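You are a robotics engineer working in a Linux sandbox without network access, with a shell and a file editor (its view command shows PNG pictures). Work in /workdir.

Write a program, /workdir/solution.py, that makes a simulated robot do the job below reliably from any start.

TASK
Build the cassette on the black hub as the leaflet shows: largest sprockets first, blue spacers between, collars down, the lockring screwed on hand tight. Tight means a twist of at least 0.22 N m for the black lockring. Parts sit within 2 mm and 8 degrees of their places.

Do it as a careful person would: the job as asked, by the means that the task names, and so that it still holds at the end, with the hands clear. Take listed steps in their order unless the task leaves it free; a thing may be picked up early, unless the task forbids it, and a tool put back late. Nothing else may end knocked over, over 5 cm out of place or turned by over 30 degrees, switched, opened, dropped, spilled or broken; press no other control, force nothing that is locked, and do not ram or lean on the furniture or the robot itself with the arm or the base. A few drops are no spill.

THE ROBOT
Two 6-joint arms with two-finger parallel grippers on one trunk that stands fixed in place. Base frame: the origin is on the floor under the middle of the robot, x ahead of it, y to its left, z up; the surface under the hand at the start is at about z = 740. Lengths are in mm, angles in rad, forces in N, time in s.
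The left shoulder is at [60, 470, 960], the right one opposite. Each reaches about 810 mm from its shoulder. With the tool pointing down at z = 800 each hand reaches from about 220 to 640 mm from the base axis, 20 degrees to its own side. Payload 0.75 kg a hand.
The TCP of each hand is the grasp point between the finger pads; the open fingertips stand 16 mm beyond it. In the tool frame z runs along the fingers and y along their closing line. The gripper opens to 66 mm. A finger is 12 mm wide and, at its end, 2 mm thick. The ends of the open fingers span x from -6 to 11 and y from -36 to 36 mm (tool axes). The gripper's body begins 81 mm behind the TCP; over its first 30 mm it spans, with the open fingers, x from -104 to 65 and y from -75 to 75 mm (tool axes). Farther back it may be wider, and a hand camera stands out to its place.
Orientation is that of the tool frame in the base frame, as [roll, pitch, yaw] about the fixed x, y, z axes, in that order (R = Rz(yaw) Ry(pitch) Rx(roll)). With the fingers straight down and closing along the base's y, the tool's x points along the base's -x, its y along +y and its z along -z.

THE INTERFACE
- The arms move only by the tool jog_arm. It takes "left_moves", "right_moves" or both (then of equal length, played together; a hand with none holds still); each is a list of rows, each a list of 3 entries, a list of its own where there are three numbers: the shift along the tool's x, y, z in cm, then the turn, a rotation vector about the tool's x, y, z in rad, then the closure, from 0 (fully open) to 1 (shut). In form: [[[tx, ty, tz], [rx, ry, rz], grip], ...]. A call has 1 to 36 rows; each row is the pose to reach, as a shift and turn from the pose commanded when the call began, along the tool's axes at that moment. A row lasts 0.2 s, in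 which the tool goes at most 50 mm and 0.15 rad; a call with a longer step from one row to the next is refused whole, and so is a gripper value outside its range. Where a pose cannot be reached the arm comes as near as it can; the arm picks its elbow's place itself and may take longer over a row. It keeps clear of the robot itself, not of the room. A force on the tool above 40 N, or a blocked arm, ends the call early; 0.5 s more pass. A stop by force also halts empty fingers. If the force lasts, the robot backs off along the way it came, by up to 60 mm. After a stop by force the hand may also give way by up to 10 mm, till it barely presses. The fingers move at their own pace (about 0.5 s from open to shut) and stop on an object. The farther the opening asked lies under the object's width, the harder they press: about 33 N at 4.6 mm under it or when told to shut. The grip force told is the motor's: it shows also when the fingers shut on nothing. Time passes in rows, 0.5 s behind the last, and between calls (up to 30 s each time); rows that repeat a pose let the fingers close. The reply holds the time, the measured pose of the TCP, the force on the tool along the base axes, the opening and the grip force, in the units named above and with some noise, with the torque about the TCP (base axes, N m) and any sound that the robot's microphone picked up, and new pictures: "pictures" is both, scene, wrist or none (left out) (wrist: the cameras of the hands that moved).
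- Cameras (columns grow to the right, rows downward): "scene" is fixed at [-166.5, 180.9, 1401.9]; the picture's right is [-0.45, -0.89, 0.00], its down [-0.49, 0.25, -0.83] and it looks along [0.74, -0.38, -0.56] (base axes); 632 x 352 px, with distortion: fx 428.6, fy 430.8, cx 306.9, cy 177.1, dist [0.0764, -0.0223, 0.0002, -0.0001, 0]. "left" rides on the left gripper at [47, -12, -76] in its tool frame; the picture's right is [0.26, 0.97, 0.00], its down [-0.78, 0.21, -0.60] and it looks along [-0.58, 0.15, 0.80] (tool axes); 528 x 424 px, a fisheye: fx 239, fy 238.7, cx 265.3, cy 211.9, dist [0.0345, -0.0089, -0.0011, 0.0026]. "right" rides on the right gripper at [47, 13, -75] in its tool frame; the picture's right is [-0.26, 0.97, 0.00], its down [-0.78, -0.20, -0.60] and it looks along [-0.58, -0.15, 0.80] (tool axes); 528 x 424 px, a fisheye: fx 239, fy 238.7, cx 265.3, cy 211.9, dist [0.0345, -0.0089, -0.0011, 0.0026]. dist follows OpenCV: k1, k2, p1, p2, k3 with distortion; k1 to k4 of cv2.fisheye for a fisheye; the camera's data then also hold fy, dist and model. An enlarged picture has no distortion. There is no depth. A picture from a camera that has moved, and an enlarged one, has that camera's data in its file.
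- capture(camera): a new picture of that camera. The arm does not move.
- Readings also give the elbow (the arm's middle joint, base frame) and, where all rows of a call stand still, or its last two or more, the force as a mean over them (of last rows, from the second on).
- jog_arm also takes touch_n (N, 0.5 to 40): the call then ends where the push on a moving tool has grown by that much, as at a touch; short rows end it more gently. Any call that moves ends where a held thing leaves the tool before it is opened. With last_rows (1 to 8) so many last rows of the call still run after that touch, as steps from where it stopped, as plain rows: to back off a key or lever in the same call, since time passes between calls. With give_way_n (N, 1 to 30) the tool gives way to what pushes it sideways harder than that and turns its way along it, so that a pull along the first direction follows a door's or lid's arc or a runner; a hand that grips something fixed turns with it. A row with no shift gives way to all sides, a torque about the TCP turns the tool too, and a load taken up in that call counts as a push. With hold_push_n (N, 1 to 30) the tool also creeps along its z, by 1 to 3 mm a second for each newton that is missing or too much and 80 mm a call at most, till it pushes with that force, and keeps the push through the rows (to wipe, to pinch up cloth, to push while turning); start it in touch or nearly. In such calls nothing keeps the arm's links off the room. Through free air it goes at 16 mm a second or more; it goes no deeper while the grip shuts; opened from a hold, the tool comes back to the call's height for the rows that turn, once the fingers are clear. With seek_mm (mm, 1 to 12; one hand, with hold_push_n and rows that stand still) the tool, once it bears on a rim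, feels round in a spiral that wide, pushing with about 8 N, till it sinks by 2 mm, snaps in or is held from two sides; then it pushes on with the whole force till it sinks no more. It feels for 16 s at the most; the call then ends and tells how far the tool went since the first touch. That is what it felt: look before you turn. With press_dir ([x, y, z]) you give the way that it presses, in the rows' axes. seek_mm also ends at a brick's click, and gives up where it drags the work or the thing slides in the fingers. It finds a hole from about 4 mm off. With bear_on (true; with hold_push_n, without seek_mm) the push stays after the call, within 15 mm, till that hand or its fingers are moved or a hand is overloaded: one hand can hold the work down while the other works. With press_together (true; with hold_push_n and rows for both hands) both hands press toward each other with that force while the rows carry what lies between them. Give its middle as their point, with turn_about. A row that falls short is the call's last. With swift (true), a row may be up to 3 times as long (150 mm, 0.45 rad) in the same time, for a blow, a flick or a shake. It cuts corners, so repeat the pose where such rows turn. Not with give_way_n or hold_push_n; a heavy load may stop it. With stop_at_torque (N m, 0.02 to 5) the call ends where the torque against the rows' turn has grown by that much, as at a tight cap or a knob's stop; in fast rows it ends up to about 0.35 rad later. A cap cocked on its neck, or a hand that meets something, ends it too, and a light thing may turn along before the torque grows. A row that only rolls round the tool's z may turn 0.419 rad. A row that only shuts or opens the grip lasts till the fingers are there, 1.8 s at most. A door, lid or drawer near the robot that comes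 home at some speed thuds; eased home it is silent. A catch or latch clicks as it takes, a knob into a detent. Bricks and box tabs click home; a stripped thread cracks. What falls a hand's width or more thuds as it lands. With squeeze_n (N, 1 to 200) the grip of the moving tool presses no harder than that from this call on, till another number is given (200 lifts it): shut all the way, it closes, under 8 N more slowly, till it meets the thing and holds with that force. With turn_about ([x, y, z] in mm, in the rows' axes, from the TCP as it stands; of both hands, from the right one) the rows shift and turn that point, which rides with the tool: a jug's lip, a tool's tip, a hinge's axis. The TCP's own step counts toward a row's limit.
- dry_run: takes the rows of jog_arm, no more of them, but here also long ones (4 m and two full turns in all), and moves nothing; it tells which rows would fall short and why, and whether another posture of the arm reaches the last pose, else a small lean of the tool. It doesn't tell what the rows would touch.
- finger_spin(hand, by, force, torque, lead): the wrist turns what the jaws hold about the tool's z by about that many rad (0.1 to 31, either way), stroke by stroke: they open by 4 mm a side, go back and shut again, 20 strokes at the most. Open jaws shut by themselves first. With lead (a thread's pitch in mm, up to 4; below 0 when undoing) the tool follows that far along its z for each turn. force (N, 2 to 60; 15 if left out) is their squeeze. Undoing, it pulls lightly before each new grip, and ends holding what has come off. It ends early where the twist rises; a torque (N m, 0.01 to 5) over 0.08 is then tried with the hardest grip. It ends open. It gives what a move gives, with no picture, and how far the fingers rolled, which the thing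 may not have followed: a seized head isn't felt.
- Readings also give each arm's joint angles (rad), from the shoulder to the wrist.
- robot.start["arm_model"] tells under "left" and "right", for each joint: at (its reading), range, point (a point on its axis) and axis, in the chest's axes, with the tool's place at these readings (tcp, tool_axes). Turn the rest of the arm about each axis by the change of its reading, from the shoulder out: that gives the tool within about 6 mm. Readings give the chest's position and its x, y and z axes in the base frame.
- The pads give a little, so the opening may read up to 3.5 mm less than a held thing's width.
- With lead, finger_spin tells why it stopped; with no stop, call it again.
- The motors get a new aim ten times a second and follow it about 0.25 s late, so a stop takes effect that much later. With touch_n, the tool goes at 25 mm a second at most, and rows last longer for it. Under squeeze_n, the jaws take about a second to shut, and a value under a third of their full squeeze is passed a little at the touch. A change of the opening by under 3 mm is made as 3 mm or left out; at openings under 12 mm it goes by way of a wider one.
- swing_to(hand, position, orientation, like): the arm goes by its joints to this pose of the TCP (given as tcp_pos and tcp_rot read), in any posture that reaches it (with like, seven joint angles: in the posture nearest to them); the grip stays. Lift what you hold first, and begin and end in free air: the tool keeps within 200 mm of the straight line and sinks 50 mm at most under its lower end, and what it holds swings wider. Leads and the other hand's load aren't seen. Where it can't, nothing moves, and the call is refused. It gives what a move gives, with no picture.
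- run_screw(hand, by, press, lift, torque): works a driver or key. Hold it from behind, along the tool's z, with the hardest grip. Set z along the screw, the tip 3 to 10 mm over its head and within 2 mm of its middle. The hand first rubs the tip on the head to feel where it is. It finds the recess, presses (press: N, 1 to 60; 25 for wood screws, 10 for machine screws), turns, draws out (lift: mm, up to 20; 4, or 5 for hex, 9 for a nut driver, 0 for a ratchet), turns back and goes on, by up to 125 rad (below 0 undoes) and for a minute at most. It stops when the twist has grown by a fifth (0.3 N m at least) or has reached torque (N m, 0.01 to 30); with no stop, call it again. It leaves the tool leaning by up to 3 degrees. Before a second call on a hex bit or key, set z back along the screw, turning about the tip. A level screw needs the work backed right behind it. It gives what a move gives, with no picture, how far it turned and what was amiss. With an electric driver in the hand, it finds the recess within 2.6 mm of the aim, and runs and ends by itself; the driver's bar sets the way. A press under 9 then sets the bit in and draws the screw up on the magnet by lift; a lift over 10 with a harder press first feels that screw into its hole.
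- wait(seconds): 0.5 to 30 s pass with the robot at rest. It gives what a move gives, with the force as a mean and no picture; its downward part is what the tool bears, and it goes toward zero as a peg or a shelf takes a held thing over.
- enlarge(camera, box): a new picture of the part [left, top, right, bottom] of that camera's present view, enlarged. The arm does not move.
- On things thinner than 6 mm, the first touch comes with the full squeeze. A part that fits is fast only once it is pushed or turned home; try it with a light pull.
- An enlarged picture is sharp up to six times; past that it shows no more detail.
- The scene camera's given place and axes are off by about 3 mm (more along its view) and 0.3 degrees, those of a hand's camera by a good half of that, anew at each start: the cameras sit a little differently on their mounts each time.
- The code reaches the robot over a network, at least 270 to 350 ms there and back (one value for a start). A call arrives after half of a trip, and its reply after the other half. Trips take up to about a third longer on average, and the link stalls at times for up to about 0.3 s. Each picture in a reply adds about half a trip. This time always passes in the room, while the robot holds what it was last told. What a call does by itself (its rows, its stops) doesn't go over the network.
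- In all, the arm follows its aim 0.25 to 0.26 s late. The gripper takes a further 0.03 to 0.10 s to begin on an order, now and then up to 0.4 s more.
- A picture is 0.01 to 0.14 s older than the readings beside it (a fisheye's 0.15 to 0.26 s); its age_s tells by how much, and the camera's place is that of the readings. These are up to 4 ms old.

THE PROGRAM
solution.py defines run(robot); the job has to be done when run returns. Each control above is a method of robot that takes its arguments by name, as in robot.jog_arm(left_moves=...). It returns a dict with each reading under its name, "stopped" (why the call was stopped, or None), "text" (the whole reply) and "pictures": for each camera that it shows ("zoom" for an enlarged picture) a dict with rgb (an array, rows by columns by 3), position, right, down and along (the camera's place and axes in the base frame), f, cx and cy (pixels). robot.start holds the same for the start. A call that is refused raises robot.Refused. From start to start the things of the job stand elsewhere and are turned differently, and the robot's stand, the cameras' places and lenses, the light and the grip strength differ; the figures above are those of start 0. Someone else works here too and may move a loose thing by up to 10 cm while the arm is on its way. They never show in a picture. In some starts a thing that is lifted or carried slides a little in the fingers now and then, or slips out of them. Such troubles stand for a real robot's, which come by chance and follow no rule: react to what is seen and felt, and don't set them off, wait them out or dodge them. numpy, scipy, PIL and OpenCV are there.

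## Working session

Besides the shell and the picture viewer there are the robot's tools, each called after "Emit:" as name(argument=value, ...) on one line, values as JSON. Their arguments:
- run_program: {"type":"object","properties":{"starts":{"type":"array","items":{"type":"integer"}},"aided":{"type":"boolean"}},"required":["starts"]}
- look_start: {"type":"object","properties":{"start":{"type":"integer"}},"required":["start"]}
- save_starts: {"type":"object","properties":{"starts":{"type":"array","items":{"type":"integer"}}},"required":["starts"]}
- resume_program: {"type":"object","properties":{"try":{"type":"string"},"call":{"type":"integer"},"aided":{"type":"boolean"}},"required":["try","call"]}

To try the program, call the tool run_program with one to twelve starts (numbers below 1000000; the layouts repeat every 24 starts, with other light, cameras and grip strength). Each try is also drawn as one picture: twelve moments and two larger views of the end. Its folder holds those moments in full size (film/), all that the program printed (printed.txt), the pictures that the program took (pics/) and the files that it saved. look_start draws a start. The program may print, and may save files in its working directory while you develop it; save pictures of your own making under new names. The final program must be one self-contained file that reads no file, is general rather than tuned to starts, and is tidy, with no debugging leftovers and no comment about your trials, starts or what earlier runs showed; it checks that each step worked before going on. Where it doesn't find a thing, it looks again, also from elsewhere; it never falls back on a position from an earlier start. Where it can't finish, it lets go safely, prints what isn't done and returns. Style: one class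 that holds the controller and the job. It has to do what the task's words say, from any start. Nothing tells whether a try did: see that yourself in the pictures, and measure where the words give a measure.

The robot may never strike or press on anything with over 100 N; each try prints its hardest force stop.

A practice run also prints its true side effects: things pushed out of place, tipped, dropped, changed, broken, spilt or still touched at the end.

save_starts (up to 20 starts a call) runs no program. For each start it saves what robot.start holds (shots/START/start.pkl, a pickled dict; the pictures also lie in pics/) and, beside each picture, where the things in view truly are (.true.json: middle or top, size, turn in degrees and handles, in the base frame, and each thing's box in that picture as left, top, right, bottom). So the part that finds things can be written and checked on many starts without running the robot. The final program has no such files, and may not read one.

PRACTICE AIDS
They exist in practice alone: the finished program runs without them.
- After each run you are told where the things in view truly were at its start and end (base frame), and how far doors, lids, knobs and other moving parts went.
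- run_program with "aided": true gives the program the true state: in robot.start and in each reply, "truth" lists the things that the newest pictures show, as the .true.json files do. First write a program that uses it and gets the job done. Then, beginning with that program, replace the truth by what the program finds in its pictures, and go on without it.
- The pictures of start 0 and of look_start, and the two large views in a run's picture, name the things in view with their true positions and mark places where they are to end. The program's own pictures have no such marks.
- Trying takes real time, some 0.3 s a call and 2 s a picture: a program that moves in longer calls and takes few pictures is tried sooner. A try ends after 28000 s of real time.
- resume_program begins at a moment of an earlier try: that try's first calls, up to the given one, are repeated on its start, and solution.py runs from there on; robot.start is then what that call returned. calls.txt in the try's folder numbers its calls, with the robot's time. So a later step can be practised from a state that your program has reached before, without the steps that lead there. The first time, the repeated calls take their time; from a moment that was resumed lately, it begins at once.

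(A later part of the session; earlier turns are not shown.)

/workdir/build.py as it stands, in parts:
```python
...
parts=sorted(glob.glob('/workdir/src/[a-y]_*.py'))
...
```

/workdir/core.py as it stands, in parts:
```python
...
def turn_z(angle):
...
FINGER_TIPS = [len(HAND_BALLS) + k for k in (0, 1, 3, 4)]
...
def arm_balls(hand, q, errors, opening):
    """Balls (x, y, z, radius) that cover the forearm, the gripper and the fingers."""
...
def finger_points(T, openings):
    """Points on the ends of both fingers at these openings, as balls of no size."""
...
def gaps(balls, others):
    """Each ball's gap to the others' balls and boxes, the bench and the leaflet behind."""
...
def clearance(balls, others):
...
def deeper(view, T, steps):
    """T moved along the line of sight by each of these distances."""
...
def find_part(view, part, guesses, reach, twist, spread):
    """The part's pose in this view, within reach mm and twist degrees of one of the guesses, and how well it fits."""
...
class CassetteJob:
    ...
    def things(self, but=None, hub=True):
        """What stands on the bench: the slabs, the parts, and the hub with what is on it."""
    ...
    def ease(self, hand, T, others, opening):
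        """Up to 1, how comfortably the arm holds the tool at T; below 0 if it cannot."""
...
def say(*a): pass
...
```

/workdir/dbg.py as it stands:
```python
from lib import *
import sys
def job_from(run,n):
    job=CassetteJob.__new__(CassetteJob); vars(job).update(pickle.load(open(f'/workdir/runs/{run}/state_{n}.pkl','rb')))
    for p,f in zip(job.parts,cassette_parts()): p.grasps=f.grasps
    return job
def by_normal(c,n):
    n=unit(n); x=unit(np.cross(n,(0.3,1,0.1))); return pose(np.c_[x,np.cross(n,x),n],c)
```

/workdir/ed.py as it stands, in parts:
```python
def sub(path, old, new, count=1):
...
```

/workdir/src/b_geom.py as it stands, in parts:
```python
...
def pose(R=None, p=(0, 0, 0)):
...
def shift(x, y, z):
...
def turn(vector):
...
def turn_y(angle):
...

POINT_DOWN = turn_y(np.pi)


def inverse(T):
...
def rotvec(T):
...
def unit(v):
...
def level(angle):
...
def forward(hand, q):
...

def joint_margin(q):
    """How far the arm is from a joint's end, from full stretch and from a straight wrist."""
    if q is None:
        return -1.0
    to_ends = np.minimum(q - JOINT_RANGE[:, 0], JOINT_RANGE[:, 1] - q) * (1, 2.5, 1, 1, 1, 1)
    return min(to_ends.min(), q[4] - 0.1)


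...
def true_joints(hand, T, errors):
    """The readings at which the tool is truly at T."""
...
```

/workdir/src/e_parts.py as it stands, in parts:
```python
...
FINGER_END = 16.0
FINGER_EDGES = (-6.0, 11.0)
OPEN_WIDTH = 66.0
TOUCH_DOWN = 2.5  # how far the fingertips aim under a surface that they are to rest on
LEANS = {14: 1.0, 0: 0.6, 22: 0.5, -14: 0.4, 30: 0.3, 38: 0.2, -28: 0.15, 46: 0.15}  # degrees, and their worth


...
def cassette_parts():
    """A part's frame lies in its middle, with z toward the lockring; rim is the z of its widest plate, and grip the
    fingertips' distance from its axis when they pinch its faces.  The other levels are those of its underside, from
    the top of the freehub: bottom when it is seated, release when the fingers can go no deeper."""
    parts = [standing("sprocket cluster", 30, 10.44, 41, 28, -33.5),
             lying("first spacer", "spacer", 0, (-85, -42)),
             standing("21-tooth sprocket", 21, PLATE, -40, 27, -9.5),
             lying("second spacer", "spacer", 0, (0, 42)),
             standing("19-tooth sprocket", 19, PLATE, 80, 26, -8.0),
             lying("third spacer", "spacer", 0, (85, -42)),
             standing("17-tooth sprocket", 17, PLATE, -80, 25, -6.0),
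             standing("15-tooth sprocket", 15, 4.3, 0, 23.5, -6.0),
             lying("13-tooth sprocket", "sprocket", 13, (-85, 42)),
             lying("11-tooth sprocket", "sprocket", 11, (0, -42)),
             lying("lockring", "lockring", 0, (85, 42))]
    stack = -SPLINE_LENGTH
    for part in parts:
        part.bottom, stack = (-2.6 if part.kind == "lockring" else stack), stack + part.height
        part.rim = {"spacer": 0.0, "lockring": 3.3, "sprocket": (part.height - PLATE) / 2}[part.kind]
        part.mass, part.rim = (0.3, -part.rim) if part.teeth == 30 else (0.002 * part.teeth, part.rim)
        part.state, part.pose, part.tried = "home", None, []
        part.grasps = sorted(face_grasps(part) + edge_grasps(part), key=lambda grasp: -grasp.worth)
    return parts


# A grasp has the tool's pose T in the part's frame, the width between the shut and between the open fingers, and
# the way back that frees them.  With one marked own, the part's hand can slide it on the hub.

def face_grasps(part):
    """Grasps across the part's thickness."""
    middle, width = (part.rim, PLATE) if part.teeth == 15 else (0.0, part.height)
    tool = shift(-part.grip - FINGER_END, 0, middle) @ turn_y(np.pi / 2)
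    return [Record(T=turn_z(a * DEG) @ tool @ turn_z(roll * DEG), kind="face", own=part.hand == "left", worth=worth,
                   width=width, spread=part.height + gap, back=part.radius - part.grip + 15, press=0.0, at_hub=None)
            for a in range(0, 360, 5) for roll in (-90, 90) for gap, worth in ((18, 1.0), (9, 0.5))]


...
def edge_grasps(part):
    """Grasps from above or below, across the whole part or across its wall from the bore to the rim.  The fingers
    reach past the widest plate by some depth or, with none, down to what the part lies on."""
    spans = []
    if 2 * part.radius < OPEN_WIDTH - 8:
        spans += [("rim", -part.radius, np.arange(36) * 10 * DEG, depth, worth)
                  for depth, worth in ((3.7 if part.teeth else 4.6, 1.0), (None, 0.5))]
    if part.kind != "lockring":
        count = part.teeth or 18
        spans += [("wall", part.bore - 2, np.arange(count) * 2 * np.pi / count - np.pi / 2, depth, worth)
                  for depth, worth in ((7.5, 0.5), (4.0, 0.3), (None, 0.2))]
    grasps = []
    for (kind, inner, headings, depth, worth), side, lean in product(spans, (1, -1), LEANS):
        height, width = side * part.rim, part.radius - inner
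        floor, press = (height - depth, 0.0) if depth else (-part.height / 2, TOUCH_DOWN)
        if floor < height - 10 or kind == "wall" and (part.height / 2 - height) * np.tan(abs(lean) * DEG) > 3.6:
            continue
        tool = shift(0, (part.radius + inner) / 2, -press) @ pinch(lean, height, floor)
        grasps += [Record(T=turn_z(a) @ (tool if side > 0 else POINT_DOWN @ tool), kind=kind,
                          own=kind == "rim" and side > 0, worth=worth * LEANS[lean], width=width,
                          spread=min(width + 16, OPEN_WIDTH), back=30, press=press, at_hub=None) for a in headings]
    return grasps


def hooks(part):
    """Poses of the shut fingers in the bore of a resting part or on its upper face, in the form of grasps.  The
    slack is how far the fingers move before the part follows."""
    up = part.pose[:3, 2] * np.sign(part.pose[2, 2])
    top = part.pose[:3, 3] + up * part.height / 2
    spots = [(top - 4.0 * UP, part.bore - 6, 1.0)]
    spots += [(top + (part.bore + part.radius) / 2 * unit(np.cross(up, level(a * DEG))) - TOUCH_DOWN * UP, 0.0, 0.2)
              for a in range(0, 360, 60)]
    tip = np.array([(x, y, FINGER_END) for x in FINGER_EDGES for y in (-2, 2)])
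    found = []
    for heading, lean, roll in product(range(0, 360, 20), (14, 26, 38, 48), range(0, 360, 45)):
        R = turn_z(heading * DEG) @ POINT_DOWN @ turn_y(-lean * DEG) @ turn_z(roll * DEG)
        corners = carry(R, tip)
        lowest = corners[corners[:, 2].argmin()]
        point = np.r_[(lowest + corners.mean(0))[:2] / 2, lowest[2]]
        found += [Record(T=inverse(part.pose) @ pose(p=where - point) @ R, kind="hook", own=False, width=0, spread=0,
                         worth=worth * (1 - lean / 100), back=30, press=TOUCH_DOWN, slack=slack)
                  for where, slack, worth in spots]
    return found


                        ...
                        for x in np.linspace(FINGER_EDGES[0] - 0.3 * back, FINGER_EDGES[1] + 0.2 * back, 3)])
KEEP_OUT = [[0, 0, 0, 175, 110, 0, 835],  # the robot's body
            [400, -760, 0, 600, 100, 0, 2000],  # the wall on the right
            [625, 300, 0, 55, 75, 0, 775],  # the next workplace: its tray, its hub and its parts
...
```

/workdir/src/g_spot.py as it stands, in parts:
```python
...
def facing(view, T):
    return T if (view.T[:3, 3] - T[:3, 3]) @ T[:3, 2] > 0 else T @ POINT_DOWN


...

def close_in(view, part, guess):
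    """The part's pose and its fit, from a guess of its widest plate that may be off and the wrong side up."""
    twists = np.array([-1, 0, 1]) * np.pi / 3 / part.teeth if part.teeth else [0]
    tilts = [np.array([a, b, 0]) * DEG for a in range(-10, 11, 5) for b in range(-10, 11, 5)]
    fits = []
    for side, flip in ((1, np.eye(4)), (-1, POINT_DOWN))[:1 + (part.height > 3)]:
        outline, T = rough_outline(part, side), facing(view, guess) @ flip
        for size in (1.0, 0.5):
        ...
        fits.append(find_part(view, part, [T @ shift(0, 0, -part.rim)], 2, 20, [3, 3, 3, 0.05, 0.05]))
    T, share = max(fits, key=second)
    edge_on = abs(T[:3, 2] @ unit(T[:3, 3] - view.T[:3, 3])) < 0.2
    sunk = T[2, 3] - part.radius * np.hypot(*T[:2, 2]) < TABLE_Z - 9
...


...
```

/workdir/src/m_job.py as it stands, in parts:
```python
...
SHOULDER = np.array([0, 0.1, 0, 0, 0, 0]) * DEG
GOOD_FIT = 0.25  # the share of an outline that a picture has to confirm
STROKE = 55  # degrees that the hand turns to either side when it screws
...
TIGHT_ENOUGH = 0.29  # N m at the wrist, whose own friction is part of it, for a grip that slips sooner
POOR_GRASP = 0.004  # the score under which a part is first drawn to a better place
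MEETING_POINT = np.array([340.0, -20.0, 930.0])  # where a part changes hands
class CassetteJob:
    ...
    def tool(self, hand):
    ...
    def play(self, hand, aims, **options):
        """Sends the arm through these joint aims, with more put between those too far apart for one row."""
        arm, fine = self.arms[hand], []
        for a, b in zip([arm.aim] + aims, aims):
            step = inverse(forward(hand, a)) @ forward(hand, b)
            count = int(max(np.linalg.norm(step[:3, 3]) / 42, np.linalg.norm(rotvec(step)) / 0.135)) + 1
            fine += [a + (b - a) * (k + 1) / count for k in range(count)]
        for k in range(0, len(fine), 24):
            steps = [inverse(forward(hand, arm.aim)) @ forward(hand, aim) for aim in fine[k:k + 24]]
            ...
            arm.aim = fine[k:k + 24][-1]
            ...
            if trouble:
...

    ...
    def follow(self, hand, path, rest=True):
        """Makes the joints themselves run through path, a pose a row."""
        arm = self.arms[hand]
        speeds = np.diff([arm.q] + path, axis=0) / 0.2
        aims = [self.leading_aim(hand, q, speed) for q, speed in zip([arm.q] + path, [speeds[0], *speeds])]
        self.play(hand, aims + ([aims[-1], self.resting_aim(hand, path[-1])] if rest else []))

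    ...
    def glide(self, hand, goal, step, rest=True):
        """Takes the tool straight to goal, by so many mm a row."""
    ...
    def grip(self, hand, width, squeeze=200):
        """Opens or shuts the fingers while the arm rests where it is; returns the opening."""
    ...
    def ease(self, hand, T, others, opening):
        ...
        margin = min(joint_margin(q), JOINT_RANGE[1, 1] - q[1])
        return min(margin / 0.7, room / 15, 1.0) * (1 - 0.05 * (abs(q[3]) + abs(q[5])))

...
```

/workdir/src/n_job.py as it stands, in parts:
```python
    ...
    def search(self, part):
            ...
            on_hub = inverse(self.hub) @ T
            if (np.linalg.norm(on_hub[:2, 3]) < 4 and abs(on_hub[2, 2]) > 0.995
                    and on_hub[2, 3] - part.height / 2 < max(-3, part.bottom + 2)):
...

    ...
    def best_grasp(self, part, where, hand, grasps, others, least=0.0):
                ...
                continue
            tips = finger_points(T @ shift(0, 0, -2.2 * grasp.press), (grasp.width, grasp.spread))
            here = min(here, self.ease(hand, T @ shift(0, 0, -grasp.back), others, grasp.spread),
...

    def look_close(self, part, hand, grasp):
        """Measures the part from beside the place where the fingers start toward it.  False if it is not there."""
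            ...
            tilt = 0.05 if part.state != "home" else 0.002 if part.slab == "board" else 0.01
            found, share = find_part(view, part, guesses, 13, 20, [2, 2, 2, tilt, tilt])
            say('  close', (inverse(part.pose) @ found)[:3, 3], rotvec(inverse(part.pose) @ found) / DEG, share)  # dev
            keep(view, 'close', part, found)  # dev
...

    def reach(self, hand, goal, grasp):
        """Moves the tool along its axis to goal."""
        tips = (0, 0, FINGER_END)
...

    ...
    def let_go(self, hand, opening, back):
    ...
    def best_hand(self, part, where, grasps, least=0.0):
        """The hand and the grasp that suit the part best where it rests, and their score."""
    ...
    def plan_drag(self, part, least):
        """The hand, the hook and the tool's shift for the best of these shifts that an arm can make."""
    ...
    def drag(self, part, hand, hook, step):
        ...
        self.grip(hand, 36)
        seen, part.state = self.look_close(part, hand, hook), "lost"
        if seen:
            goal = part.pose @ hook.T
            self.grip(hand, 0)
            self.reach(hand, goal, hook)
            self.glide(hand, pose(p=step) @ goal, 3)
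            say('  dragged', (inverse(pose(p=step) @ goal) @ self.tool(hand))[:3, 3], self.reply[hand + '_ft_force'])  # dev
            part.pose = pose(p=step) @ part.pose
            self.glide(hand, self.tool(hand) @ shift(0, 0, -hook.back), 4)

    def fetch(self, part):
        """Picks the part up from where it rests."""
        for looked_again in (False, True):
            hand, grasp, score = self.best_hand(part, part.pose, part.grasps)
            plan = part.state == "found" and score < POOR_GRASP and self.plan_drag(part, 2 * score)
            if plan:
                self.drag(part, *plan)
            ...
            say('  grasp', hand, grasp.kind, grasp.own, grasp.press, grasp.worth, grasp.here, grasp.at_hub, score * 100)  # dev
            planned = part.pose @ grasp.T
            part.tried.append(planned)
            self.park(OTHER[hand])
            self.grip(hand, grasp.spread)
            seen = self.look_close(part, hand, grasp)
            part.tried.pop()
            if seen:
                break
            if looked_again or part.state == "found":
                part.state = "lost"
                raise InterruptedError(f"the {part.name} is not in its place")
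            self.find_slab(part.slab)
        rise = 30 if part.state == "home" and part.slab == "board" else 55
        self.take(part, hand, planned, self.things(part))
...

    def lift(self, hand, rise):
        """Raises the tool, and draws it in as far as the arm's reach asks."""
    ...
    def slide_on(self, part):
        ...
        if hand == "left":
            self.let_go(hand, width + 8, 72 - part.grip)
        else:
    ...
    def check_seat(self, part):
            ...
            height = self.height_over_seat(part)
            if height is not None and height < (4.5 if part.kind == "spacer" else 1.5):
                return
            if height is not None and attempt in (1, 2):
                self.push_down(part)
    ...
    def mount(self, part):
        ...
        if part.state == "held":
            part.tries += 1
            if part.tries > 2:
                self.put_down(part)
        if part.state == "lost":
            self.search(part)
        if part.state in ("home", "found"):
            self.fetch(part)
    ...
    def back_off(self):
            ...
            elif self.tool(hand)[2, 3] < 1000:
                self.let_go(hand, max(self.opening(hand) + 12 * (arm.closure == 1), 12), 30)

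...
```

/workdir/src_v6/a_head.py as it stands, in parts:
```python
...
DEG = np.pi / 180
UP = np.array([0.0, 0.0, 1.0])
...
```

View /workdir/start0/pics/000_scene.png

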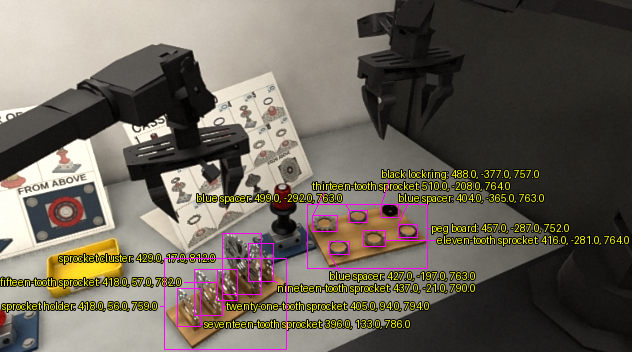

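```bash
cd /workdir && cp -r src src_v7 && cat src/a_head.py ed.py && python3 - <<'E'
from ed import sub
sub('src/b_geom.py','POINT_DOWN = turn_y(np.pi)\n','POINT_DOWN = turn_y(np.pi)\nTURN_OVER = turn((np.pi, 0, 0))\n')
sub('src/b_geom.py','* (1, 2.5, 1, 1, 1, 1)','* (1, 6, 1, 1, 1, 1)')
sub('src/b_geom.py','''def joint_margin(q):''','''def in_rows(hand, a, b):
    """Joints along the line from a to b, so close together that each is one row's step."""
    for pieces in count(1):
        line = np.linspace(a, b, pieces + 1)
        steps = [inverse(forward(hand, p)) @ forward(hand, q) for p, q in pairwise(line)]
        if all(np.linalg.norm(step[:3, 3]) < 42 and np.linalg.norm(rotvec(step)) < 0.135 for step in steps):
            return list(line[1:])


def joint_margin(q):''')
sub('src/m_job.py','''        arm, fine = self.arms[hand], []
        for a, b in zip([arm.aim] + aims, aims):
            step = inverse(forward(hand, a)) @ forward(hand, b)
            count = int(max(np.linalg.norm(step[:3, 3]) / 42, np.linalg.norm(rotvec(step)) / 0.135)) + 1
            fine += [a + (b - a) * (k + 1) / count for k in range(count)]
''','''        arm = self.arms[hand]
        fine = [aim for a, b in pairwise([arm.aim] + aims) for aim in in_rows(hand, a, b)]
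''')
sub('src/e_parts.py','''KEEP_OUT = [[0, 0, 0, 175, 110, 0, 835],  # the robot's body
''','''KEEP_OUT = [[0, 0, 0, 175, 600, 0, 835],  # the robot's stand and the feet of its arms
            [60, 470, 0, 0, 0, 65, 1000],
            [60, -470, 0, 0, 0, 65, 1000],
''')
sub('src/e_parts.py','''LEANS = {14: 1.0, 0: 0.6, 22: 0.5, -14: 0.4, 30: 0.3, 38: 0.2, -28: 0.15, 46: 0.15}  # degrees, and their worth
''','''# The leans of a grasp from above, in degrees, and their worth.
LEANS = {14: 1.0, 0: 0.6, 22: 0.5, -14: 0.4, 30: 0.3, 38: 0.2, -28: 0.15, 46: 0.12, 54: 0.06}
''')
sub('src/e_parts.py','''        part.state, part.pose, part.tried = "home", None, []
''','''        part.state, part.pose, part.tried, part.tries = "home", None, [], 0
''')
sub('src/e_parts.py','''        if floor < height - 10 or kind == "wall" and (part.height / 2 - height) * np.tan(abs(lean) * DEG) > 3.6:
            continue
''','''        slant = np.tan(abs(lean) * DEG) * (kind == "wall")
        if floor < height - 10 or (part.height / 2 - height) * slant > 3.6 or (part.height / 2 - floor) * slant > 8:
            continue
''')
sub('src/e_parts.py','''    spots = [(top - 4.0 * UP, part.bore - 6, 1.0)]
    spots += [(top + (part.bore + part.radius) / 2 * unit(np.cross(up, level(a * DEG))) - TOUCH_DOWN * UP, 0.0, 0.2)
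              for a in range(0, 360, 60)]
''','''    spots = [(top - part.height * UP, part.bore - 6, 1.0)]
    spots += [(top + (part.bore + part.radius) / 2 * unit(np.cross(up, level(a * DEG))), 0.0, 0.2)
              for a in range(0, 360, 60)]
''')
sub('src/e_parts.py','''        point = np.r_[(lowest + corners.mean(0))[:2] / 2, lowest[2]]
''','''        point = np.r_[(lowest + corners.mean(0))[:2] / 2, lowest[2] + TOUCH_DOWN]
''')
sub('src/g_spot.py','''@ T[:3, 2] > 0 else T @ POINT_DOWN''','''@ T[:3, 2] > 0 else T @ TURN_OVER''')
sub('src/g_spot.py','''for side, flip in ((1, np.eye(4)), (-1, POINT_DOWN))[:1 + (part.height > 3)]:''','''for side, flip in ((1, np.eye(4)), (-1, TURN_OVER))[:1 + (part.height > 3)]:''')
sub('src/g_spot.py','''    T, share = max(fits, key=second)
    edge_on''','''    T, share = either_side(view, part, *max(fits, key=second))
    edge_on''')
sub('src/g_spot.py','''def close_in(view, part, guess):''','''def either_side(view, part, T, share):
    """The pose T and its fit or, if that fits clearly better, the same with the part turned over."""
    if part.height < 3:
        return T, share
    over = T @ shift(0, 0, part.rim) @ TURN_OVER @ shift(0, 0, -part.rim)
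    over, other = find_part(view, part, deeper(view, over, (-2, 0, 2)), 2, 20, [3, 3, 3, 0.05, 0.05])
    return (over, other) if other > share + 0.05 else (T, share)


def close_in(view, part, guess):''')
sub('src/n_job.py','''            found, share = find_part(view, part, guesses, 13, 20, [2, 2, 2, tilt, tilt])
''','''            found, share = either_side(view, part, *find_part(view, part, guesses, 13, 20, [2, 2, 2, tilt, tilt]))
''')
sub('src/n_job.py','abs(on_hub[2, 2]) > 0.995','on_hub[2, 2] > 0.995')
sub('src/n_job.py','''        seen, part.state = self.look_close(part, hand, hook), "lost"
        if seen:
            goal = part.pose @ hook.T
            self.grip(hand, 0)
            self.reach(hand, goal, hook)
            self.glide(hand, pose(p=step) @ goal, 3)
            say('  dragged', (inverse(pose(p=step) @ goal) @ self.tool(hand))[:3, 3], self.reply[hand + '_ft_force'])  # dev
            part.pose = pose(p=step) @ part.pose
            self.glide(hand, self.tool(hand) @ shift(0, 0, -hook.back), 4)
''','''        planned = part.pose
        seen, part.state = self.look_close(part, hand, hook), "lost"
        if seen:
            goal = pose(p=(part.pose - planned)[:3, 3]) @ planned @ hook.T
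            self.grip(hand, 0)
            self.reach(hand, goal, hook)
            self.arms[hand].offset -= BEAR_DOWN
            self.glide(hand, pose(p=step) @ goal, 3)
            self.arms[hand].offset += BEAR_DOWN
            say('  dragged', (self.tool(hand) - pose(p=step) @ goal)[:3, 3], self.reply[hand + '_ft_force'])  # dev
            part.pose = pose(p=step) @ part.pose
            self.lift(hand, 30)
''')
sub('src/m_job.py','''GOOD_FIT = 0.25''','''BEAR_DOWN = 15 * SHOULDER  # how much lower the shoulder aims when the fingers draw a part along
GOOD_FIT = 0.25''')
sub('src/m_job.py','''the score under which a part is first drawn to a better place''','''the score under which a part may be drawn to a better place''')
sub('src/n_job.py','''        for looked_again in (False, True):
            hand, grasp, score = self.best_hand(part, part.pose, part.grasps)
            plan = part.state == "found" and score < POOR_GRASP and self.plan_drag(part, 2 * score)
''','''        part.tries += 1
        for looked_again in (False, True):
            hand, grasp, score = self.best_hand(part, part.pose, part.grasps)
            awkward = grasp is None or score < POOR_GRASP and part.tries % 3 == 0
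            plan = awkward and part.state == "found" and self.plan_drag(part, 2 * score)
''')
sub('src/n_job.py','''if height is not None and height < (4.5 if part.kind == "spacer" else 1.5):''','''if height is not None and -2 < height < (4.5 if part.kind == "spacer" else 1.5):''')
sub('src/n_job.py','''            if height is not None and attempt in (1, 2):''','''            if height is not None and height > 0 and attempt in (1, 2):''')
E
grep -n "count" src/*.py | grep -v "count_as" | cut -c1-150
```

```text
"""Builds the cassette on the black hub.

The hand cameras first survey the bench, which also calibrates both arms.  Each part is then found, gripped,
measured in the fingers, lined up with the splines of the freehub by sight, slid on and checked.  The lockring
is screwed on last.  Lengths are in mm and angles in rad; poses are 4 x 4 matrices.
"""
from contextlib import suppress
from functools import lru_cache
from itertools import islice, product
from types import SimpleNamespace as Record

import cv2
import numpy as np
from scipy.ndimage import map_coordinates
from scipy.spatial.distance import cdist
from scipy.spatial.transform import Rotation

DEG = np.pi / 180
UP = np.array([0.0, 0.0, 1.0])
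TABLE_Z = 740.0
def sub(path, old, new, count=1):
    path='/workdir/src/'+path; s=open(path).read(); assert old in s,(path,old); open(path,'w').write(s.replace(old,new,count))
src/b_geom.py:73:    """Robust Gauss-Newton fit.  x has a prior of zero with the given spread; residuals over scale count less."""
src/e_parts.py:88:        count = part.teeth or 18
src/e_parts.py:89:        spans += [("wall", part.bore - 2, np.arange(count) * 2 * np.pi / count - np.pi / 2, depth, worth)
src/e_shape.py:10:        count = max(1, int(np.linalg.norm(b - a) / spacing))
src/e_shape.py:11:        rows += [[a + (b - a) * (k + 0.5) / count, unit(b - a), face, other] for k in range(count)]
src/e_shape.py:26:def circle(radius, levels, hollow=False, count=60):
src/e_shape.py:27:    return wall(radius / np.cos(np.pi / count), np.arange(count) * 2 * np.pi / count, levels, 99, hollow)
src/e_shape.py:86:              circle(6.99, [(3.02, 1)], count=36), circle(8.47, [(1.44, 1)], count=36)]
src/f_fit.py:83:    count = sum(len(edges.points) for edges in found)
src/f_fit.py:84:    return nudged(prior, x), (np.abs(residual(x)) < 0.8).sum() / (count + 0.1 * len(outline) * len(views))
src/m_job.py:83:            count = int(max(np.linalg.norm(step[:3, 3]) / 42, np.linalg.norm(rotvec(step)) / 0.135)) + 1
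src/m_job.py:84:            fine += [a + (b - a) * (k + 1) / count for k in range(count)]
src/m_job.py:120:        count = int(max(8 * longest, np.abs(q - start).max() / 0.14)) + 1
src/m_job.py:121:        shares = np.cumsum(np.r_[0.3, 0.7, np.ones(count - 1), 0.6, 0.25, 0.08])
src/m_job.py:128:        count = int(max(np.linalg.norm(off[:3, 3]), 200 * np.linalg.norm(rotvec(off))) / step) + 1
src/m_job.py:129:        self.follow(hand, [self.joints(hand, blend(start, goal, (k + 1) / count)) for k in range(count)], rest)
src/m_job.py:332:                    counts = adjust_bench(views, self.places, self.errors, (8, 4, 2.5))
src/m_job.py:334:            say('survey', hand, [tuple(c.values()) for c in counts])  # dev
src/m_job.py:335:            own = [count for view, count in zip(views, counts) if view.hand == hand]
src/m_job.py:336:            if sum(count[name] >= 15 and count["foot"] >= 8 for count in own) < 3:Traceback (most recent call last):
  File "<stdin>", line 2, in <module>
  File "/workdir/ed.py", line 2, in sub
    path='/workdir/src/'+path; s=open(path).read(); assert old in s,(path,old); open(path,'w').write(s.replace(old,new,count))
                                 ~~~~^^^^^^
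FileNotFoundError: [Errno 2] No such file or directory: '/workdir/src/src/b_geom.py'
```

```bash
cd /workdir && python3 - <<'E'
from ed import sub
sub('b_geom.py','POINT_DOWN = turn_y(np.pi)\n','POINT_DOWN = turn_y(np.pi)\nTURN_OVER = turn((np.pi, 0, 0))\n')
sub('b_geom.py','* (1, 2.5, 1, 1, 1, 1)','* (1, 6, 1, 1, 1, 1)')
sub('b_geom.py','''def joint_margin(q):''','''def in_rows(hand, a, b, pieces=1):
    """Joints along the line from a to b, so close together that each is one row's step."""
    line = np.linspace(a, b, pieces + 1)
    steps = [inverse(forward(hand, p)) @ forward(hand, q) for p, q in zip(line, line[1:])]
    if all(np.linalg.norm(step[:3, 3]) < 42 and np.linalg.norm(rotvec(step)) < 0.135 for step in steps):
        return list(line[1:])
    return in_rows(hand, a, b, pieces + 1)


def joint_margin(q):''')
sub('m_job.py','''        arm, fine = self.arms[hand], []
        for a, b in zip([arm.aim] + aims, aims):
            step = inverse(forward(hand, a)) @ forward(hand, b)
            count = int(max(np.linalg.norm(step[:3, 3]) / 42, np.linalg.norm(rotvec(step)) / 0.135)) + 1
            fine += [a + (b - a) * (k + 1) / count for k in range(count)]
''','''        arm = self.arms[hand]
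        fine = [aim for a, b in zip([arm.aim] + aims, aims) for aim in in_rows(hand, a, b)]
''')
sub('e_parts.py','''KEEP_OUT = [[0, 0, 0, 175, 110, 0, 835],  # the robot's body
''','''KEEP_OUT = [[0, 0, 0, 175, 600, 0, 835],  # the robot's stand and the feet of its arms
            [60, 470, 0, 0, 0, 65, 1000],
            [60, -470, 0, 0, 0, 65, 1000],
''')
sub('e_parts.py','''LEANS = {14: 1.0, 0: 0.6, 22: 0.5, -14: 0.4, 30: 0.3, 38: 0.2, -28: 0.15, 46: 0.15}  # degrees, and their worth
''','''# The leans of a grasp from above, in degrees, and their worth.
LEANS = {14: 1.0, 0: 0.6, 22: 0.5, -14: 0.4, 30: 0.3, 38: 0.2, -28: 0.15, 46: 0.12, 54: 0.06}
''')
sub('e_parts.py','''        part.state, part.pose, part.tried = "home", None, []
''','''        part.state, part.pose, part.tried, part.tries = "home", None, [], 0
''')
sub('e_parts.py','''        if floor < height - 10 or kind == "wall" and (part.height / 2 - height) * np.tan(abs(lean) * DEG) > 3.6:
            continue
''','''        slant = np.tan(abs(lean) * DEG) * (kind == "wall")
        if floor < height - 10 or (part.height / 2 - height) * slant > 3.6 or (part.height / 2 - floor) * slant > 8:
            continue
''')
sub('e_parts.py','''    spots = [(top - 4.0 * UP, part.bore - 6, 1.0)]
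    spots += [(top + (part.bore + part.radius) / 2 * unit(np.cross(up, level(a * DEG))) - TOUCH_DOWN * UP, 0.0, 0.2)
              for a in range(0, 360, 60)]
''','''    spots = [(top - part.height * UP, part.bore - 6, 1.0)]
    spots += [(top + (part.bore + part.radius) / 2 * unit(np.cross(up, level(a * DEG))), 0.0, 0.2)
              for a in range(0, 360, 60)]
''')
sub('e_parts.py','''        point = np.r_[(lowest + corners.mean(0))[:2] / 2, lowest[2]]
''','''        point = np.r_[(lowest + corners.mean(0))[:2] / 2, lowest[2] + TOUCH_DOWN]
''')
sub('g_spot.py','''@ T[:3, 2] > 0 else T @ POINT_DOWN''','''@ T[:3, 2] > 0 else T @ TURN_OVER''')
sub('g_spot.py','''for side, flip in ((1, np.eye(4)), (-1, POINT_DOWN))[:1 + (part.height > 3)]:''','''for side, flip in ((1, np.eye(4)), (-1, TURN_OVER))[:1 + (part.height > 3)]:''')
sub('g_spot.py','''    T, share = max(fits, key=second)
    edge_on''','''    T, share = either_side(view, part, *max(fits, key=second))
    edge_on''')
sub('g_spot.py','''def close_in(view, part, guess):''','''def either_side(view, part, T, share):
    """The pose T and its fit or, if that fits clearly better, the same with the part turned over."""
    if part.height < 3:
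        return T, share
    over = T @ shift(0, 0, part.rim) @ TURN_OVER @ shift(0, 0, -part.rim)
    over, other = find_part(view, part, deeper(view, over, (-2, 0, 2)), 2, 20, [3, 3, 3, 0.05, 0.05])
    return (over, other) if other > share + 0.05 else (T, share)


def close_in(view, part, guess):''')
sub('n_job.py','''            found, share = find_part(view, part, guesses, 13, 20, [2, 2, 2, tilt, tilt])
''','''            found, share = either_side(view, part, *find_part(view, part, guesses, 13, 20, [2, 2, 2, tilt, tilt]))
''')
sub('n_job.py','abs(on_hub[2, 2]) > 0.995','on_hub[2, 2] > 0.995')
sub('n_job.py','''        seen, part.state = self.look_close(part, hand, hook), "lost"
        if seen:
            goal = part.pose @ hook.T
            self.grip(hand, 0)
            self.reach(hand, goal, hook)
            self.glide(hand, pose(p=step) @ goal, 3)
            say('  dragged', (inverse(pose(p=step) @ goal) @ self.tool(hand))[:3, 3], self.reply[hand + '_ft_force'])  # dev
            part.pose = pose(p=step) @ part.pose
            self.glide(hand, self.tool(hand) @ shift(0, 0, -hook.back), 4)
''','''        planned = part.pose
        seen, part.state = self.look_close(part, hand, hook), "lost"
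        if seen:
            goal = pose(p=(part.pose - planned)[:3, 3]) @ planned @ hook.T
            self.grip(hand, 0)
            self.reach(hand, goal, hook)
            self.arms[hand].offset -= BEAR_DOWN
            self.glide(hand, pose(p=step) @ goal, 3)
            self.arms[hand].offset += BEAR_DOWN
            say('  dragged', (self.tool(hand) - pose(p=step) @ goal)[:3, 3], self.reply[hand + '_ft_force'])  # dev
            part.pose = pose(p=step) @ part.pose
            self.lift(hand, 30)
''')
sub('m_job.py','''GOOD_FIT = 0.25''','''BEAR_DOWN = 15 * SHOULDER  # how much lower the shoulder aims when the fingers draw a part along
GOOD_FIT = 0.25''')
sub('m_job.py','''the score under which a part is first drawn to a better place''','''the score under which a part may be drawn to a better place''')
sub('n_job.py','''        for looked_again in (False, True):
            hand, grasp, score = self.best_hand(part, part.pose, part.grasps)
            plan = part.state == "found" and score < POOR_GRASP and self.plan_drag(part, 2 * score)
''','''        part.tries += 1
        for looked_again in (False, True):
            hand, grasp, score = self.best_hand(part, part.pose, part.grasps)
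            awkward = grasp is None or score < POOR_GRASP and part.tries % 3 == 0
            plan = awkward and part.state == "found" and self.plan_drag(part, 2 * score)
''')
sub('n_job.py','''if height is not None and height < (4.5 if part.kind == "spacer" else 1.5):''','''if height is not None and -2 < height < (4.5 if part.kind == "spacer" else 1.5):''')
sub('n_job.py','''            if height is not None and attempt in (1, 2):''','''            if height is not None and height > 0 and attempt in (1, 2):''')
E
python3 build.py
cat > t_drag.py <<'E'
from dbg import *
import time
for run,n,i,c,nv in (('033_start12',37,0,(614.9,15.7,743.3),(0,0,-1)),('033_start7',37,0,(612.5,4.6,744.3),(0,0,-1)),('032_start12',37,0,(611,-12,744.6),(0,0,-1)),('032_start12',37,0,(611,-30,744.6),(0,0,-1)),('032_start12',37,0,(610.7,-1.8,744.6),(0,0,1)),('031_start3',290,4,(518.75,-48.5,765),(0.01,.39,.92)),('031_start3',1667,10,(600,-105,746),(0,0,1)),('031_start3',290,4,(615,-60,741),(0,0,1))):
    j=job_from(run,n); p=j.parts[i]; p.state,p.pose,p.tried='found',by_normal(c,nv),[]
    t0=time.time(); h,g,s=j.best_hand(p,p.pose,p.grasps); print(p.name,c,h,g and (g.kind,g.worth,g.press,(p.pose@g.T)[:3,2],true_joints(h,p.pose@g.T,j.errors[h])),'%.4f'%s,'%.1fs'%(time.time()-t0))
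    if s<POOR_GRASP:
        t0=time.time(); pl=j.plan_drag(p,2*s); print('    drag',pl and (pl[0],pl[1].worth,(p.pose@pl[1].T)[:3,2],pl[2]),'%.1fs'%(time.time()-t0))
E
ls runs/033_start7/state* | head -20; python3 t_drag.py
```

```text
runs/033_start7/state_1006.pkl
runs/033_start7/state_1059.pkl
runs/033_start7/state_1074.pkl
runs/033_start7/state_1111.pkl
runs/033_start7/state_1185.pkl
runs/033_start7/state_1256.pkl
runs/033_start7/state_308.pkl
runs/033_start7/state_320.pkl
runs/033_start7/state_36.pkl
runs/033_start7/state_412.pkl
runs/033_start7/state_444.pkl
runs/033_start7/state_503.pkl
runs/033_start7/state_516.pkl
runs/033_start7/state_569.pkl
runs/033_start7/state_610.pkl
runs/033_start7/state_739.pkl
runs/033_start7/state_752.pkl
runs/033_start7/state_858.pkl
runs/033_start7/state_890.pkl
runs/033_start7/state_960.pkl
sprocket cluster (614.9, 15.7, 743.3) left ('wall', 0.036, 0.0, array([ 0.66, -0.28, -0.69]), array([ 0.71,  1.11,  0.94, -0.61,  0.33,  0.72])) 0.0005 0.1s
    drag ('left', 0.124, array([ 0.31, -0.53, -0.79]), array([-61.28,  51.42,   0.  ])) 0.9sTraceback (most recent call last):
  File "/workdir/t_drag.py", line 4, in <module>
    j=job_from(run,n); p=j.parts[i]; p.state,p.pose,p.tried='found',by_normal(c,nv),[]
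  File "/workdir/dbg.py", line 4, in job_from
    job=CassetteJob.__new__(CassetteJob); vars(job).update(pickle.load(open(f'/workdir/runs/{run}/state_{n}.pkl','rb')))
                                                                       ~~~~^^^^^^^^^^^^^^^^^^^^^^^^^^^^^^^^^^^^^^^^^^^
FileNotFoundError: [Errno 2] No such file or directory: '/workdir/runs/033_start7/state_37.pkl'
```

```bash
cd /workdir && sed -i "s/'033_start7',37/'033_start7',36/" t_drag.py && python3 t_drag.py; python3 fake.py 0 9 2>&1 | tail -30
```

```text
sprocket cluster (614.9, 15.7, 743.3) left ('wall', 0.036, 0.0, array([ 0.66, -0.28, -0.69]), array([ 0.71,  1.11,  0.94, -0.61,  0.33,  0.72])) 0.0005 0.1s
    drag ('left', 0.124, array([ 0.31, -0.53, -0.79]), array([-61.28,  51.42,   0.  ])) 0.9s
sprocket cluster (612.5, 4.6, 744.3) None None 0.0000 0.1s
    drag None 0.6s
sprocket cluster (611, -12, 744.6) left ('wall', 0.036, 0.0, array([ 0.66, -0.28, -0.69]), array([ 0.75,  1.18,  0.79, -0.55,  0.42,  0.68])) 0.0002 0.1s
    drag ('left', 0.10400000000000001, array([ 0.37, -0.64, -0.67]), array([-40.  ,  69.28,   0.  ])) 0.7s
sprocket cluster (611, -30, 744.6) None None 0.0000 0.1s
    drag ('left', 0.10400000000000001, array([ 0.37, -0.64, -0.67]), array([-40.  ,  69.28,   0.  ])) 0.7s
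sprocket cluster (610.7, -1.8, 744.6) None None 0.0000 0.1s
    drag ('left', 0.124, array([ 0.58, -0.21, -0.79]), array([-40.  ,  69.28,   0.  ])) 0.8s
19-tooth sprocket (518.75, -48.5, 765) left ('wall', 0.075, 0.0, array([ 0.15, -0.75, -0.64]), array([0.75, 1.05, 1.07, 1.05, 0.54, 1.89])) 0.0009 0.2s
    drag ('left', 0.62, array([ 0.47, -0.4 , -0.79]), array([-69.1 ,  57.98,   0.  ])) 1.8s
lockring (600, -105, 746) None None 0.0000 0.1s
    drag ('right', 0.10400000000000001, array([ 0.13,  0.73, -0.67]), array([ -8.68, -49.24,   0.  ])) 1.1s
19-tooth sprocket (615, -60, 741) None None 0.0000 0.1s
    drag None 0.7s
== layout 0 [416.5   56.    -1.31] [ 457.   -287.     -1.71]
   sprocket cluster   carry 574 grasp left face True 0.0 1.0 0.49 0.33 36.33
   first spacer       carry 399 grasp right rim True 0.0 1.0 0.81 0.77 89.27
   21-tooth sprocket  carry 586 grasp left face True 0.0 1.0 0.8 0.33 38.06
   second spacer      carry 379 grasp right rim True 0.0 1.0 0.81 0.77 89.31
   19-tooth sprocket  carry 586 grasp left face True 0.0 1.0 0.23 0.24 23.59
   third spacer       carry 431 grasp right rim True 0.0 1.0 0.87 0.77 90.3
   17-tooth sprocket  carry 515 grasp left face True 0.0 1.0 0.87 0.34 40.47
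   15-tooth sprocket  carry 486 grasp left face True 0.0 1.0 0.57 0.34 38.27
   13-tooth sprocket  carry 419 grasp right rim True 0.0 1.0 0.74 0.73 84.23
   11-tooth sprocket  carry 365 grasp right rim True 0.0 1.0 0.87 0.77 90.17
   lockring           carry 398 grasp right rim True 0.0 1.0 0.84 0.77 90.25|ring margin 0.64|ring margin 0.83|ring margin 0.64
   rows 2247 cpu 6
== layout 9 [459.5   86.    -1.21] [ 392.   -188.     -1.33]
   sprocket cluster   carry 393 grasp left face True 0.0 1.0 0.4 0.35 38.1
   first spacer       carry 375 grasp right rim True 0.0 1.0 0.82 0.77 89.5
   21-tooth sprocket  carry 453 grasp left face True 0.0 1.0 0.73 0.35 40.11
   second spacer      carry 384 grasp right rim True 0.0 1.0 0.75 0.77 86.96
   19-tooth sprocket  carry 607 grasp left face True 0.0 1.0 0.15 0.24 15.19
   third spacer       carry 381 grasp right rim True 0.0 1.0 0.88 0.77 90.32
   17-tooth sprocket  carry 521 grasp left face True 0.0 1.0 0.85 0.34 40.28
   15-tooth sprocket  carry 542 grasp left face True 0.0 1.0 0.58 0.34 38.01
   13-tooth sprocket  carry 363 grasp right rim True 0.0 1.0 0.67 0.73 76.63
   11-tooth sprocket  carry 346 grasp right rim True 0.0 1.0 0.89 0.77 90.47
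   lockring           carry 319 grasp right rim True 0.0 1.0 0.83 0.77 90.06|ring margin 0.64|ring margin 0.83|ring margin 0.64
   rows 2264 cpu 6
```

```bash
cd /workdir && cat > t_why.py <<'E'
from dbg import *
def why(j,p,hand,n=8):
    others=j.things(p); rows=[]
    for g in p.grasps:
        T=p.pose@g.T
        q=true_joints(hand,T,j.errors[hand])
        if joint_margin(q)<0: continue
        gp=gaps(np.delete(arm_balls(hand,q,j.errors[hand],g.spread),FINGER_TIPS,0),others)
        tips=clearance(finger_points(T@shift(0,0,-2.2*g.press),(g.width,g.spread)),others)
        rows.append((min(joint_margin(q)*100-15,gp.min(),tips),joint_margin(q),gp.min(),gp.argmin(),tips,j.ease(hand,T@shift(0,0,-g.back),others,g.spread),g.worth,*T[:3,2],*q))
    for r in sorted(rows,reverse=True)[:n]: print(np.array(r))
if __name__=='__main__':
    j=job_from('033_start7',36); p=j.parts[0]; p.state,p.pose,p.tried='found',by_normal((612.5,4.6,744.3),(0,0,-1)),[]
    why(j,p,'left',14); print(); why(j,p,'right')
E
python3 t_why.py
```

```text
[-1.77  0.23 -1.77  5.    4.62 -1.33  0.04  0.49 -0.52 -0.69  0.61  1.18  0.78  0.41  0.38 -0.51]
[-6.05  0.09 -5.95  9.    4.62 -1.    0.02  0.55 -0.59 -0.59  0.6   1.15  0.94  1.02  0.19 -1.12]
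[-7.54  0.19 -7.54  5.    4.62 -1.    0.04  0.59 -0.41 -0.69  0.66  1.13  0.89 -0.1   0.29  0.15]
[-14.29   0.01 -12.91   5.     4.62  -0.89   0.06   0.57  -0.24  -0.79   0.7    1.22   0.64  -0.29   0.64   0.49]
[-21.38   0.42 -21.38   5.     4.62  -0.28   0.04   0.71  -0.13  -0.69   0.78   1.15   0.85  -0.79   0.56   1.15]
[-22.3    0.38 -22.3    5.     4.62  -1.06   0.02   0.79  -0.15  -0.59   0.79   1.13   0.97  -1.21   0.48   1.57]
[-23.12   0.27 -23.12   5.     4.62  -1.58   0.04   0.66  -0.28  -0.69   0.72   1.12   0.91  -0.61   0.37   0.81]
[-24.76   0.15 -24.76   5.     4.62  -0.6    0.02   0.75  -0.31  -0.59   0.73   1.1    1.04  -1.28   0.25   1.49]
[-28.72   0.04 -28.72   5.     4.62  -1.08   0.02   0.81   0.02  -0.59   0.85   1.21   0.79  -1.09   0.74   1.58]

[-13.38   0.08 -13.38   3.     4.62  -0.29   0.04   0.57   0.44  -0.69   0.78   1.21   0.74  -0.23   0.43   0.31]
[-22.58   0.09 -22.58   3.     3.79  -1.     0.02   0.64   0.49  -0.59   0.78   1.16   0.91  -0.72   0.19   0.81]
[-23.98   0.28 -23.98   4.     2.32  -1.52   0.04   0.47   0.55  -0.69   0.72   1.16   0.83   0.29   0.38  -0.35]
[-31.3    0.03 -31.3    9.     0.13  -1.86   0.04   0.21   0.69  -0.69   0.61   1.21   0.72   0.8    0.7   -1.17]
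[-31.78   0.06 -31.78   9.     1.86  -1.     0.02   0.53   0.61  -0.59   0.72   1.13   0.98   0.91   0.16  -0.98]
[-38.58   0.19 -38.58   9.    -1.12  -2.18   0.02   0.23   0.77  -0.59   0.59   1.19   0.86   1.17   0.61  -1.53]
[-40.21   0.33 -40.21  10.     0.13  -2.94   0.04   0.35   0.63  -0.69   0.67   1.16   0.82   0.68   0.49  -0.9 ]
[-59.5    0.27 -59.5    9.    -1.12  -2.87   0.02   0.39   0.71  -0.59   0.65   1.14   0.97   1.22   0.37  -1.44]
```

```bash
cd /workdir && grep -n "back" src/*.py | grep -v "^src/z" | cut -c1-190
```

```text
src/e_parts.py:61:# the way back that frees them.  With one marked own, the part's hand can slide it on the hub.
src/e_parts.py:68:                   width=width, spread=part.height + gap, back=part.radius - part.grip + 15, press=0.0, at_hub=None)
src/e_parts.py:102:                          spread=min(width + 16, OPEN_WIDTH), back=30, press=press, at_hub=None) for a in headings]
src/e_parts.py:122:                         worth=worth * (1 - lean / 100), back=30, press=TOUCH_DOWN, slack=slack)
src/e_parts.py:142:FINGER_SKIN = np.array([(x, y, FINGER_END - back) for back in (0, 5, 10, 17, 25) for y in (0, 2.5 + 0.4 * back)
src/e_parts.py:143:                        for x in np.linspace(FINGER_EDGES[0] - 0.3 * back, FINGER_EDGES[1] + 0.2 * back, 3)])
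src/e_parts.py:187:    """The leaflet stands at the back of the bench, behind all that lies there."""
src/m_job.py:130:        """One step of feedback on the joint readings toward the joints goal; it learns where the joints hang."""
src/m_job.py:199:        def clear_of(q, up, back):
src/m_job.py:200:            return np.clip(q + np.r_[0, -(up + back) / 550, back / 350, 0, 0, 0], *(JOINT_RANGE + (0.1, -0.1)).T)
src/m_job.py:209:        vias = [[clear_of(q, up, back) for q in via] for up in (20, 50, 90, 130, 170, 230) for back in (0, 80, 180)
src/n_job.py:93:            here = min(here, self.ease(hand, T @ shift(0, 0, -grasp.back), others, grasp.spread),
src/n_job.py:106:        ready, others = part.pose @ grasp.T @ shift(0, 0, -grasp.back), self.obstacles(hand)
src/n_job.py:109:            poses = [ready @ shift(0, SIDE[hand] * y, -back) for y in (90, -110, 60, -80) for back in (0, 30)]
src/n_job.py:137:        self.glide(hand, goal @ shift(0, 0, -grasp.back), 12)
src/n_job.py:158:            self.let_go(hand, grasp.spread, grasp.back)
src/n_job.py:163:    def let_go(self, hand, opening, back):
src/n_job.py:166:        self.glide(hand, self.tool(hand) @ shift(0, 0, -back), 4)
src/n_job.py:297:        self.let_go(giver, given.spread, given.back)
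src/n_job.py:317:        self.let_go(hand, part.grasp.spread, part.grasp.back)
src/n_job.py:574:    def back_off(self):
src/n_job.py:575:        """Frees the hands after a trouble: an empty one opens and draws back, one that holds a part lifts it."""
src/n_job.py:588:                        self.back_off()
```

```bash
cd /workdir && python3 - <<'E'
from ed import sub
sub('e_parts.py','''# A grasp has the tool's pose T in the part's frame, the width between the shut and between the open fingers, and
# the way back that frees them.  With one marked own, the part's hand can slide it on the hub.''',
'''# A grasp has the tool's pose T in the part's frame, the width between the shut and between the open fingers, and
# the shift back, in the tool's axes, that frees them.  With one marked own, the part's hand can slide it on the hub.''')
sub('e_parts.py','''                   width=width, spread=part.height + gap, back=part.radius - part.grip + 15, press=0.0, at_hub=None)
''','''                   width=width, spread=part.height + gap, back=back, press=0.0, at_hub=None)
''')
sub('e_parts.py','''    tool = shift(-part.grip - FINGER_END, 0, middle) @ turn_y(np.pi / 2)
''','''    tool = shift(-part.grip - FINGER_END, 0, middle) @ turn_y(np.pi / 2)
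    back = (part.radius - part.grip + 15) * BACKWARD
''')
sub('e_parts.py','''        grasps += [Record(T=turn_z(a) @ (tool if side > 0 else POINT_DOWN @ tool), kind=kind,
                          own=kind == "rim" and side > 0, worth=worth * LEANS[lean], width=width,
                          spread=min(width + 16, OPEN_WIDTH), back=30, press=press, at_hub=None) for a in headings]
''','''        back = 30 * (BACKWARD if lean < 30 else UP @ tool[:3, :3])
        grasps += [Record(T=turn_z(a) @ (tool if side > 0 else POINT_DOWN @ tool), kind=kind,
                          own=kind == "rim" and side > 0, worth=worth * LEANS[lean], width=width,
                          spread=min(width + 16, OPEN_WIDTH), back=back, press=press, at_hub=None) for a in headings]
''')
sub('e_parts.py','''back=30, press=TOUCH_DOWN, slack=slack)''','''back=30 * UP @ R[:3, :3], press=TOUCH_DOWN, slack=slack)''')
sub('e_parts.py','''OPEN_WIDTH = 66.0
''','''OPEN_WIDTH = 66.0
BACKWARD = np.array([0.0, 0.0, -1.0])  # in the tool's axes
''')
sub('n_job.py','T @ shift(0, 0, -grasp.back), others','T @ pose(p=grasp.back), others')
sub('n_job.py','part.pose @ grasp.T @ shift(0, 0, -grasp.back)','part.pose @ grasp.T @ pose(p=grasp.back)')
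sub('n_job.py','''        """Moves the tool along its axis to goal."""''','''        """Moves the tool to goal along the grasp's way in."""''')
sub('n_job.py','''        self.glide(hand, goal @ shift(0, 0, -grasp.back), 12)
        self.glide(hand, goal @ shift(0, 0, -3 - grasp.press), 4)
''','''        self.glide(hand, goal @ pose(p=grasp.back), 12)
        self.glide(hand, goal @ pose(p=(3 + grasp.press) * unit(grasp.back)), 4)
''')
sub('n_job.py','''self.tool(hand) @ shift(0, 0, -back), 4)''','''self.tool(hand) @ pose(p=back), 4)''')
sub('n_job.py','''self.let_go(hand, width + 8, 72 - part.grip)''','''self.let_go(hand, width + 8, (72 - part.grip) * BACKWARD)''')
sub('n_job.py','''(arm.closure == 1), 12), 30)''','''(arm.closure == 1), 12), 30 * BACKWARD)''')
sub('n_job.py','''finger_points(T @ shift(0, 0, -2.2 * grasp.press), (grasp.width, grasp.spread))''','''finger_points(T @ pose(p=2.2 * grasp.press * unit(grasp.back)), (grasp.width, grasp.spread))''')
sub('m_job.py','''        return min(margin / 0.7, room / 15, 1.0) * (1 - 0.05 * (abs(q[3]) + abs(q[5])))''',
'''        return min(margin / 0.7, np.interp(room, (-23, -8, 0, 15), (-1, 0, 0.03, 1))) * (1 - 0.05 * np.abs(q[3::2]).sum())''')
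E
python3 build.py; python3 t_drag.py
```

```text
sprocket cluster (614.9, 15.7, 743.3) left ('wall', 0.036, 0.0, array([ 0.66, -0.28, -0.69]), array([ 0.71,  1.11,  0.94, -0.61,  0.33,  0.72])) 0.0005 0.1s
    drag ('left', 0.124, array([ 0.31, -0.53, -0.79]), array([-61.28,  51.42,   0.  ])) 1.0s
sprocket cluster (612.5, 4.6, 744.3) left ('wall', 0.036, 0.0, array([ 0.49, -0.52, -0.69]), array([ 0.61,  1.18,  0.78,  0.41,  0.38, -0.51])) 0.0001 0.1s
    drag None 0.6s
sprocket cluster (611, -12, 744.6) left ('wall', 0.036, 0.0, array([ 0.66, -0.28, -0.69]), array([ 0.75,  1.18,  0.79, -0.55,  0.42,  0.68])) 0.0002 0.1s
    drag ('left', 0.10400000000000001, array([ 0.37, -0.64, -0.67]), array([-40.  ,  69.28,   0.  ])) 0.7s
sprocket cluster (611, -30, 744.6) right ('wall', 0.036, 0.0, array([ 0.65,  0.31, -0.69]), array([ 0.81,  1.16,  0.84, -0.69,  0.49,  0.81])) 0.0001 0.1s
    drag ('left', 0.10400000000000001, array([ 0.37, -0.64, -0.67]), array([-40.  ,  69.28,   0.  ])) 0.7s
sprocket cluster (610.7, -1.8, 744.6) None None 0.0000 0.1s
    drag ('right', 0.124, array([ 0.47,  0.4 , -0.79]), array([-61.28,  51.42,   0.  ])) 0.8s
19-tooth sprocket (518.75, -48.5, 765) left ('wall', 0.075, 0.0, array([ 0.15, -0.75, -0.64]), array([0.75, 1.05, 1.07, 1.05, 0.54, 1.89])) 0.0011 0.2s
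    drag ('left', 0.62, array([ 0.31, -0.53, -0.79]), array([-69.1 ,  57.98,   0.  ])) 1.9s
lockring (600, -105, 746) None None 0.0000 0.1s
    drag ('right', 0.52, array([ 0.13,  0.73, -0.67]), array([ -9.55, -54.16,   0.  ])) 1.1s
19-tooth sprocket (615, -60, 741) None None 0.0000 0.1s
    drag ('right', 0.10400000000000001, array([ 0.37,  0.64, -0.67]), array([-13.89, -78.78,   0.  ])) 0.7s
```

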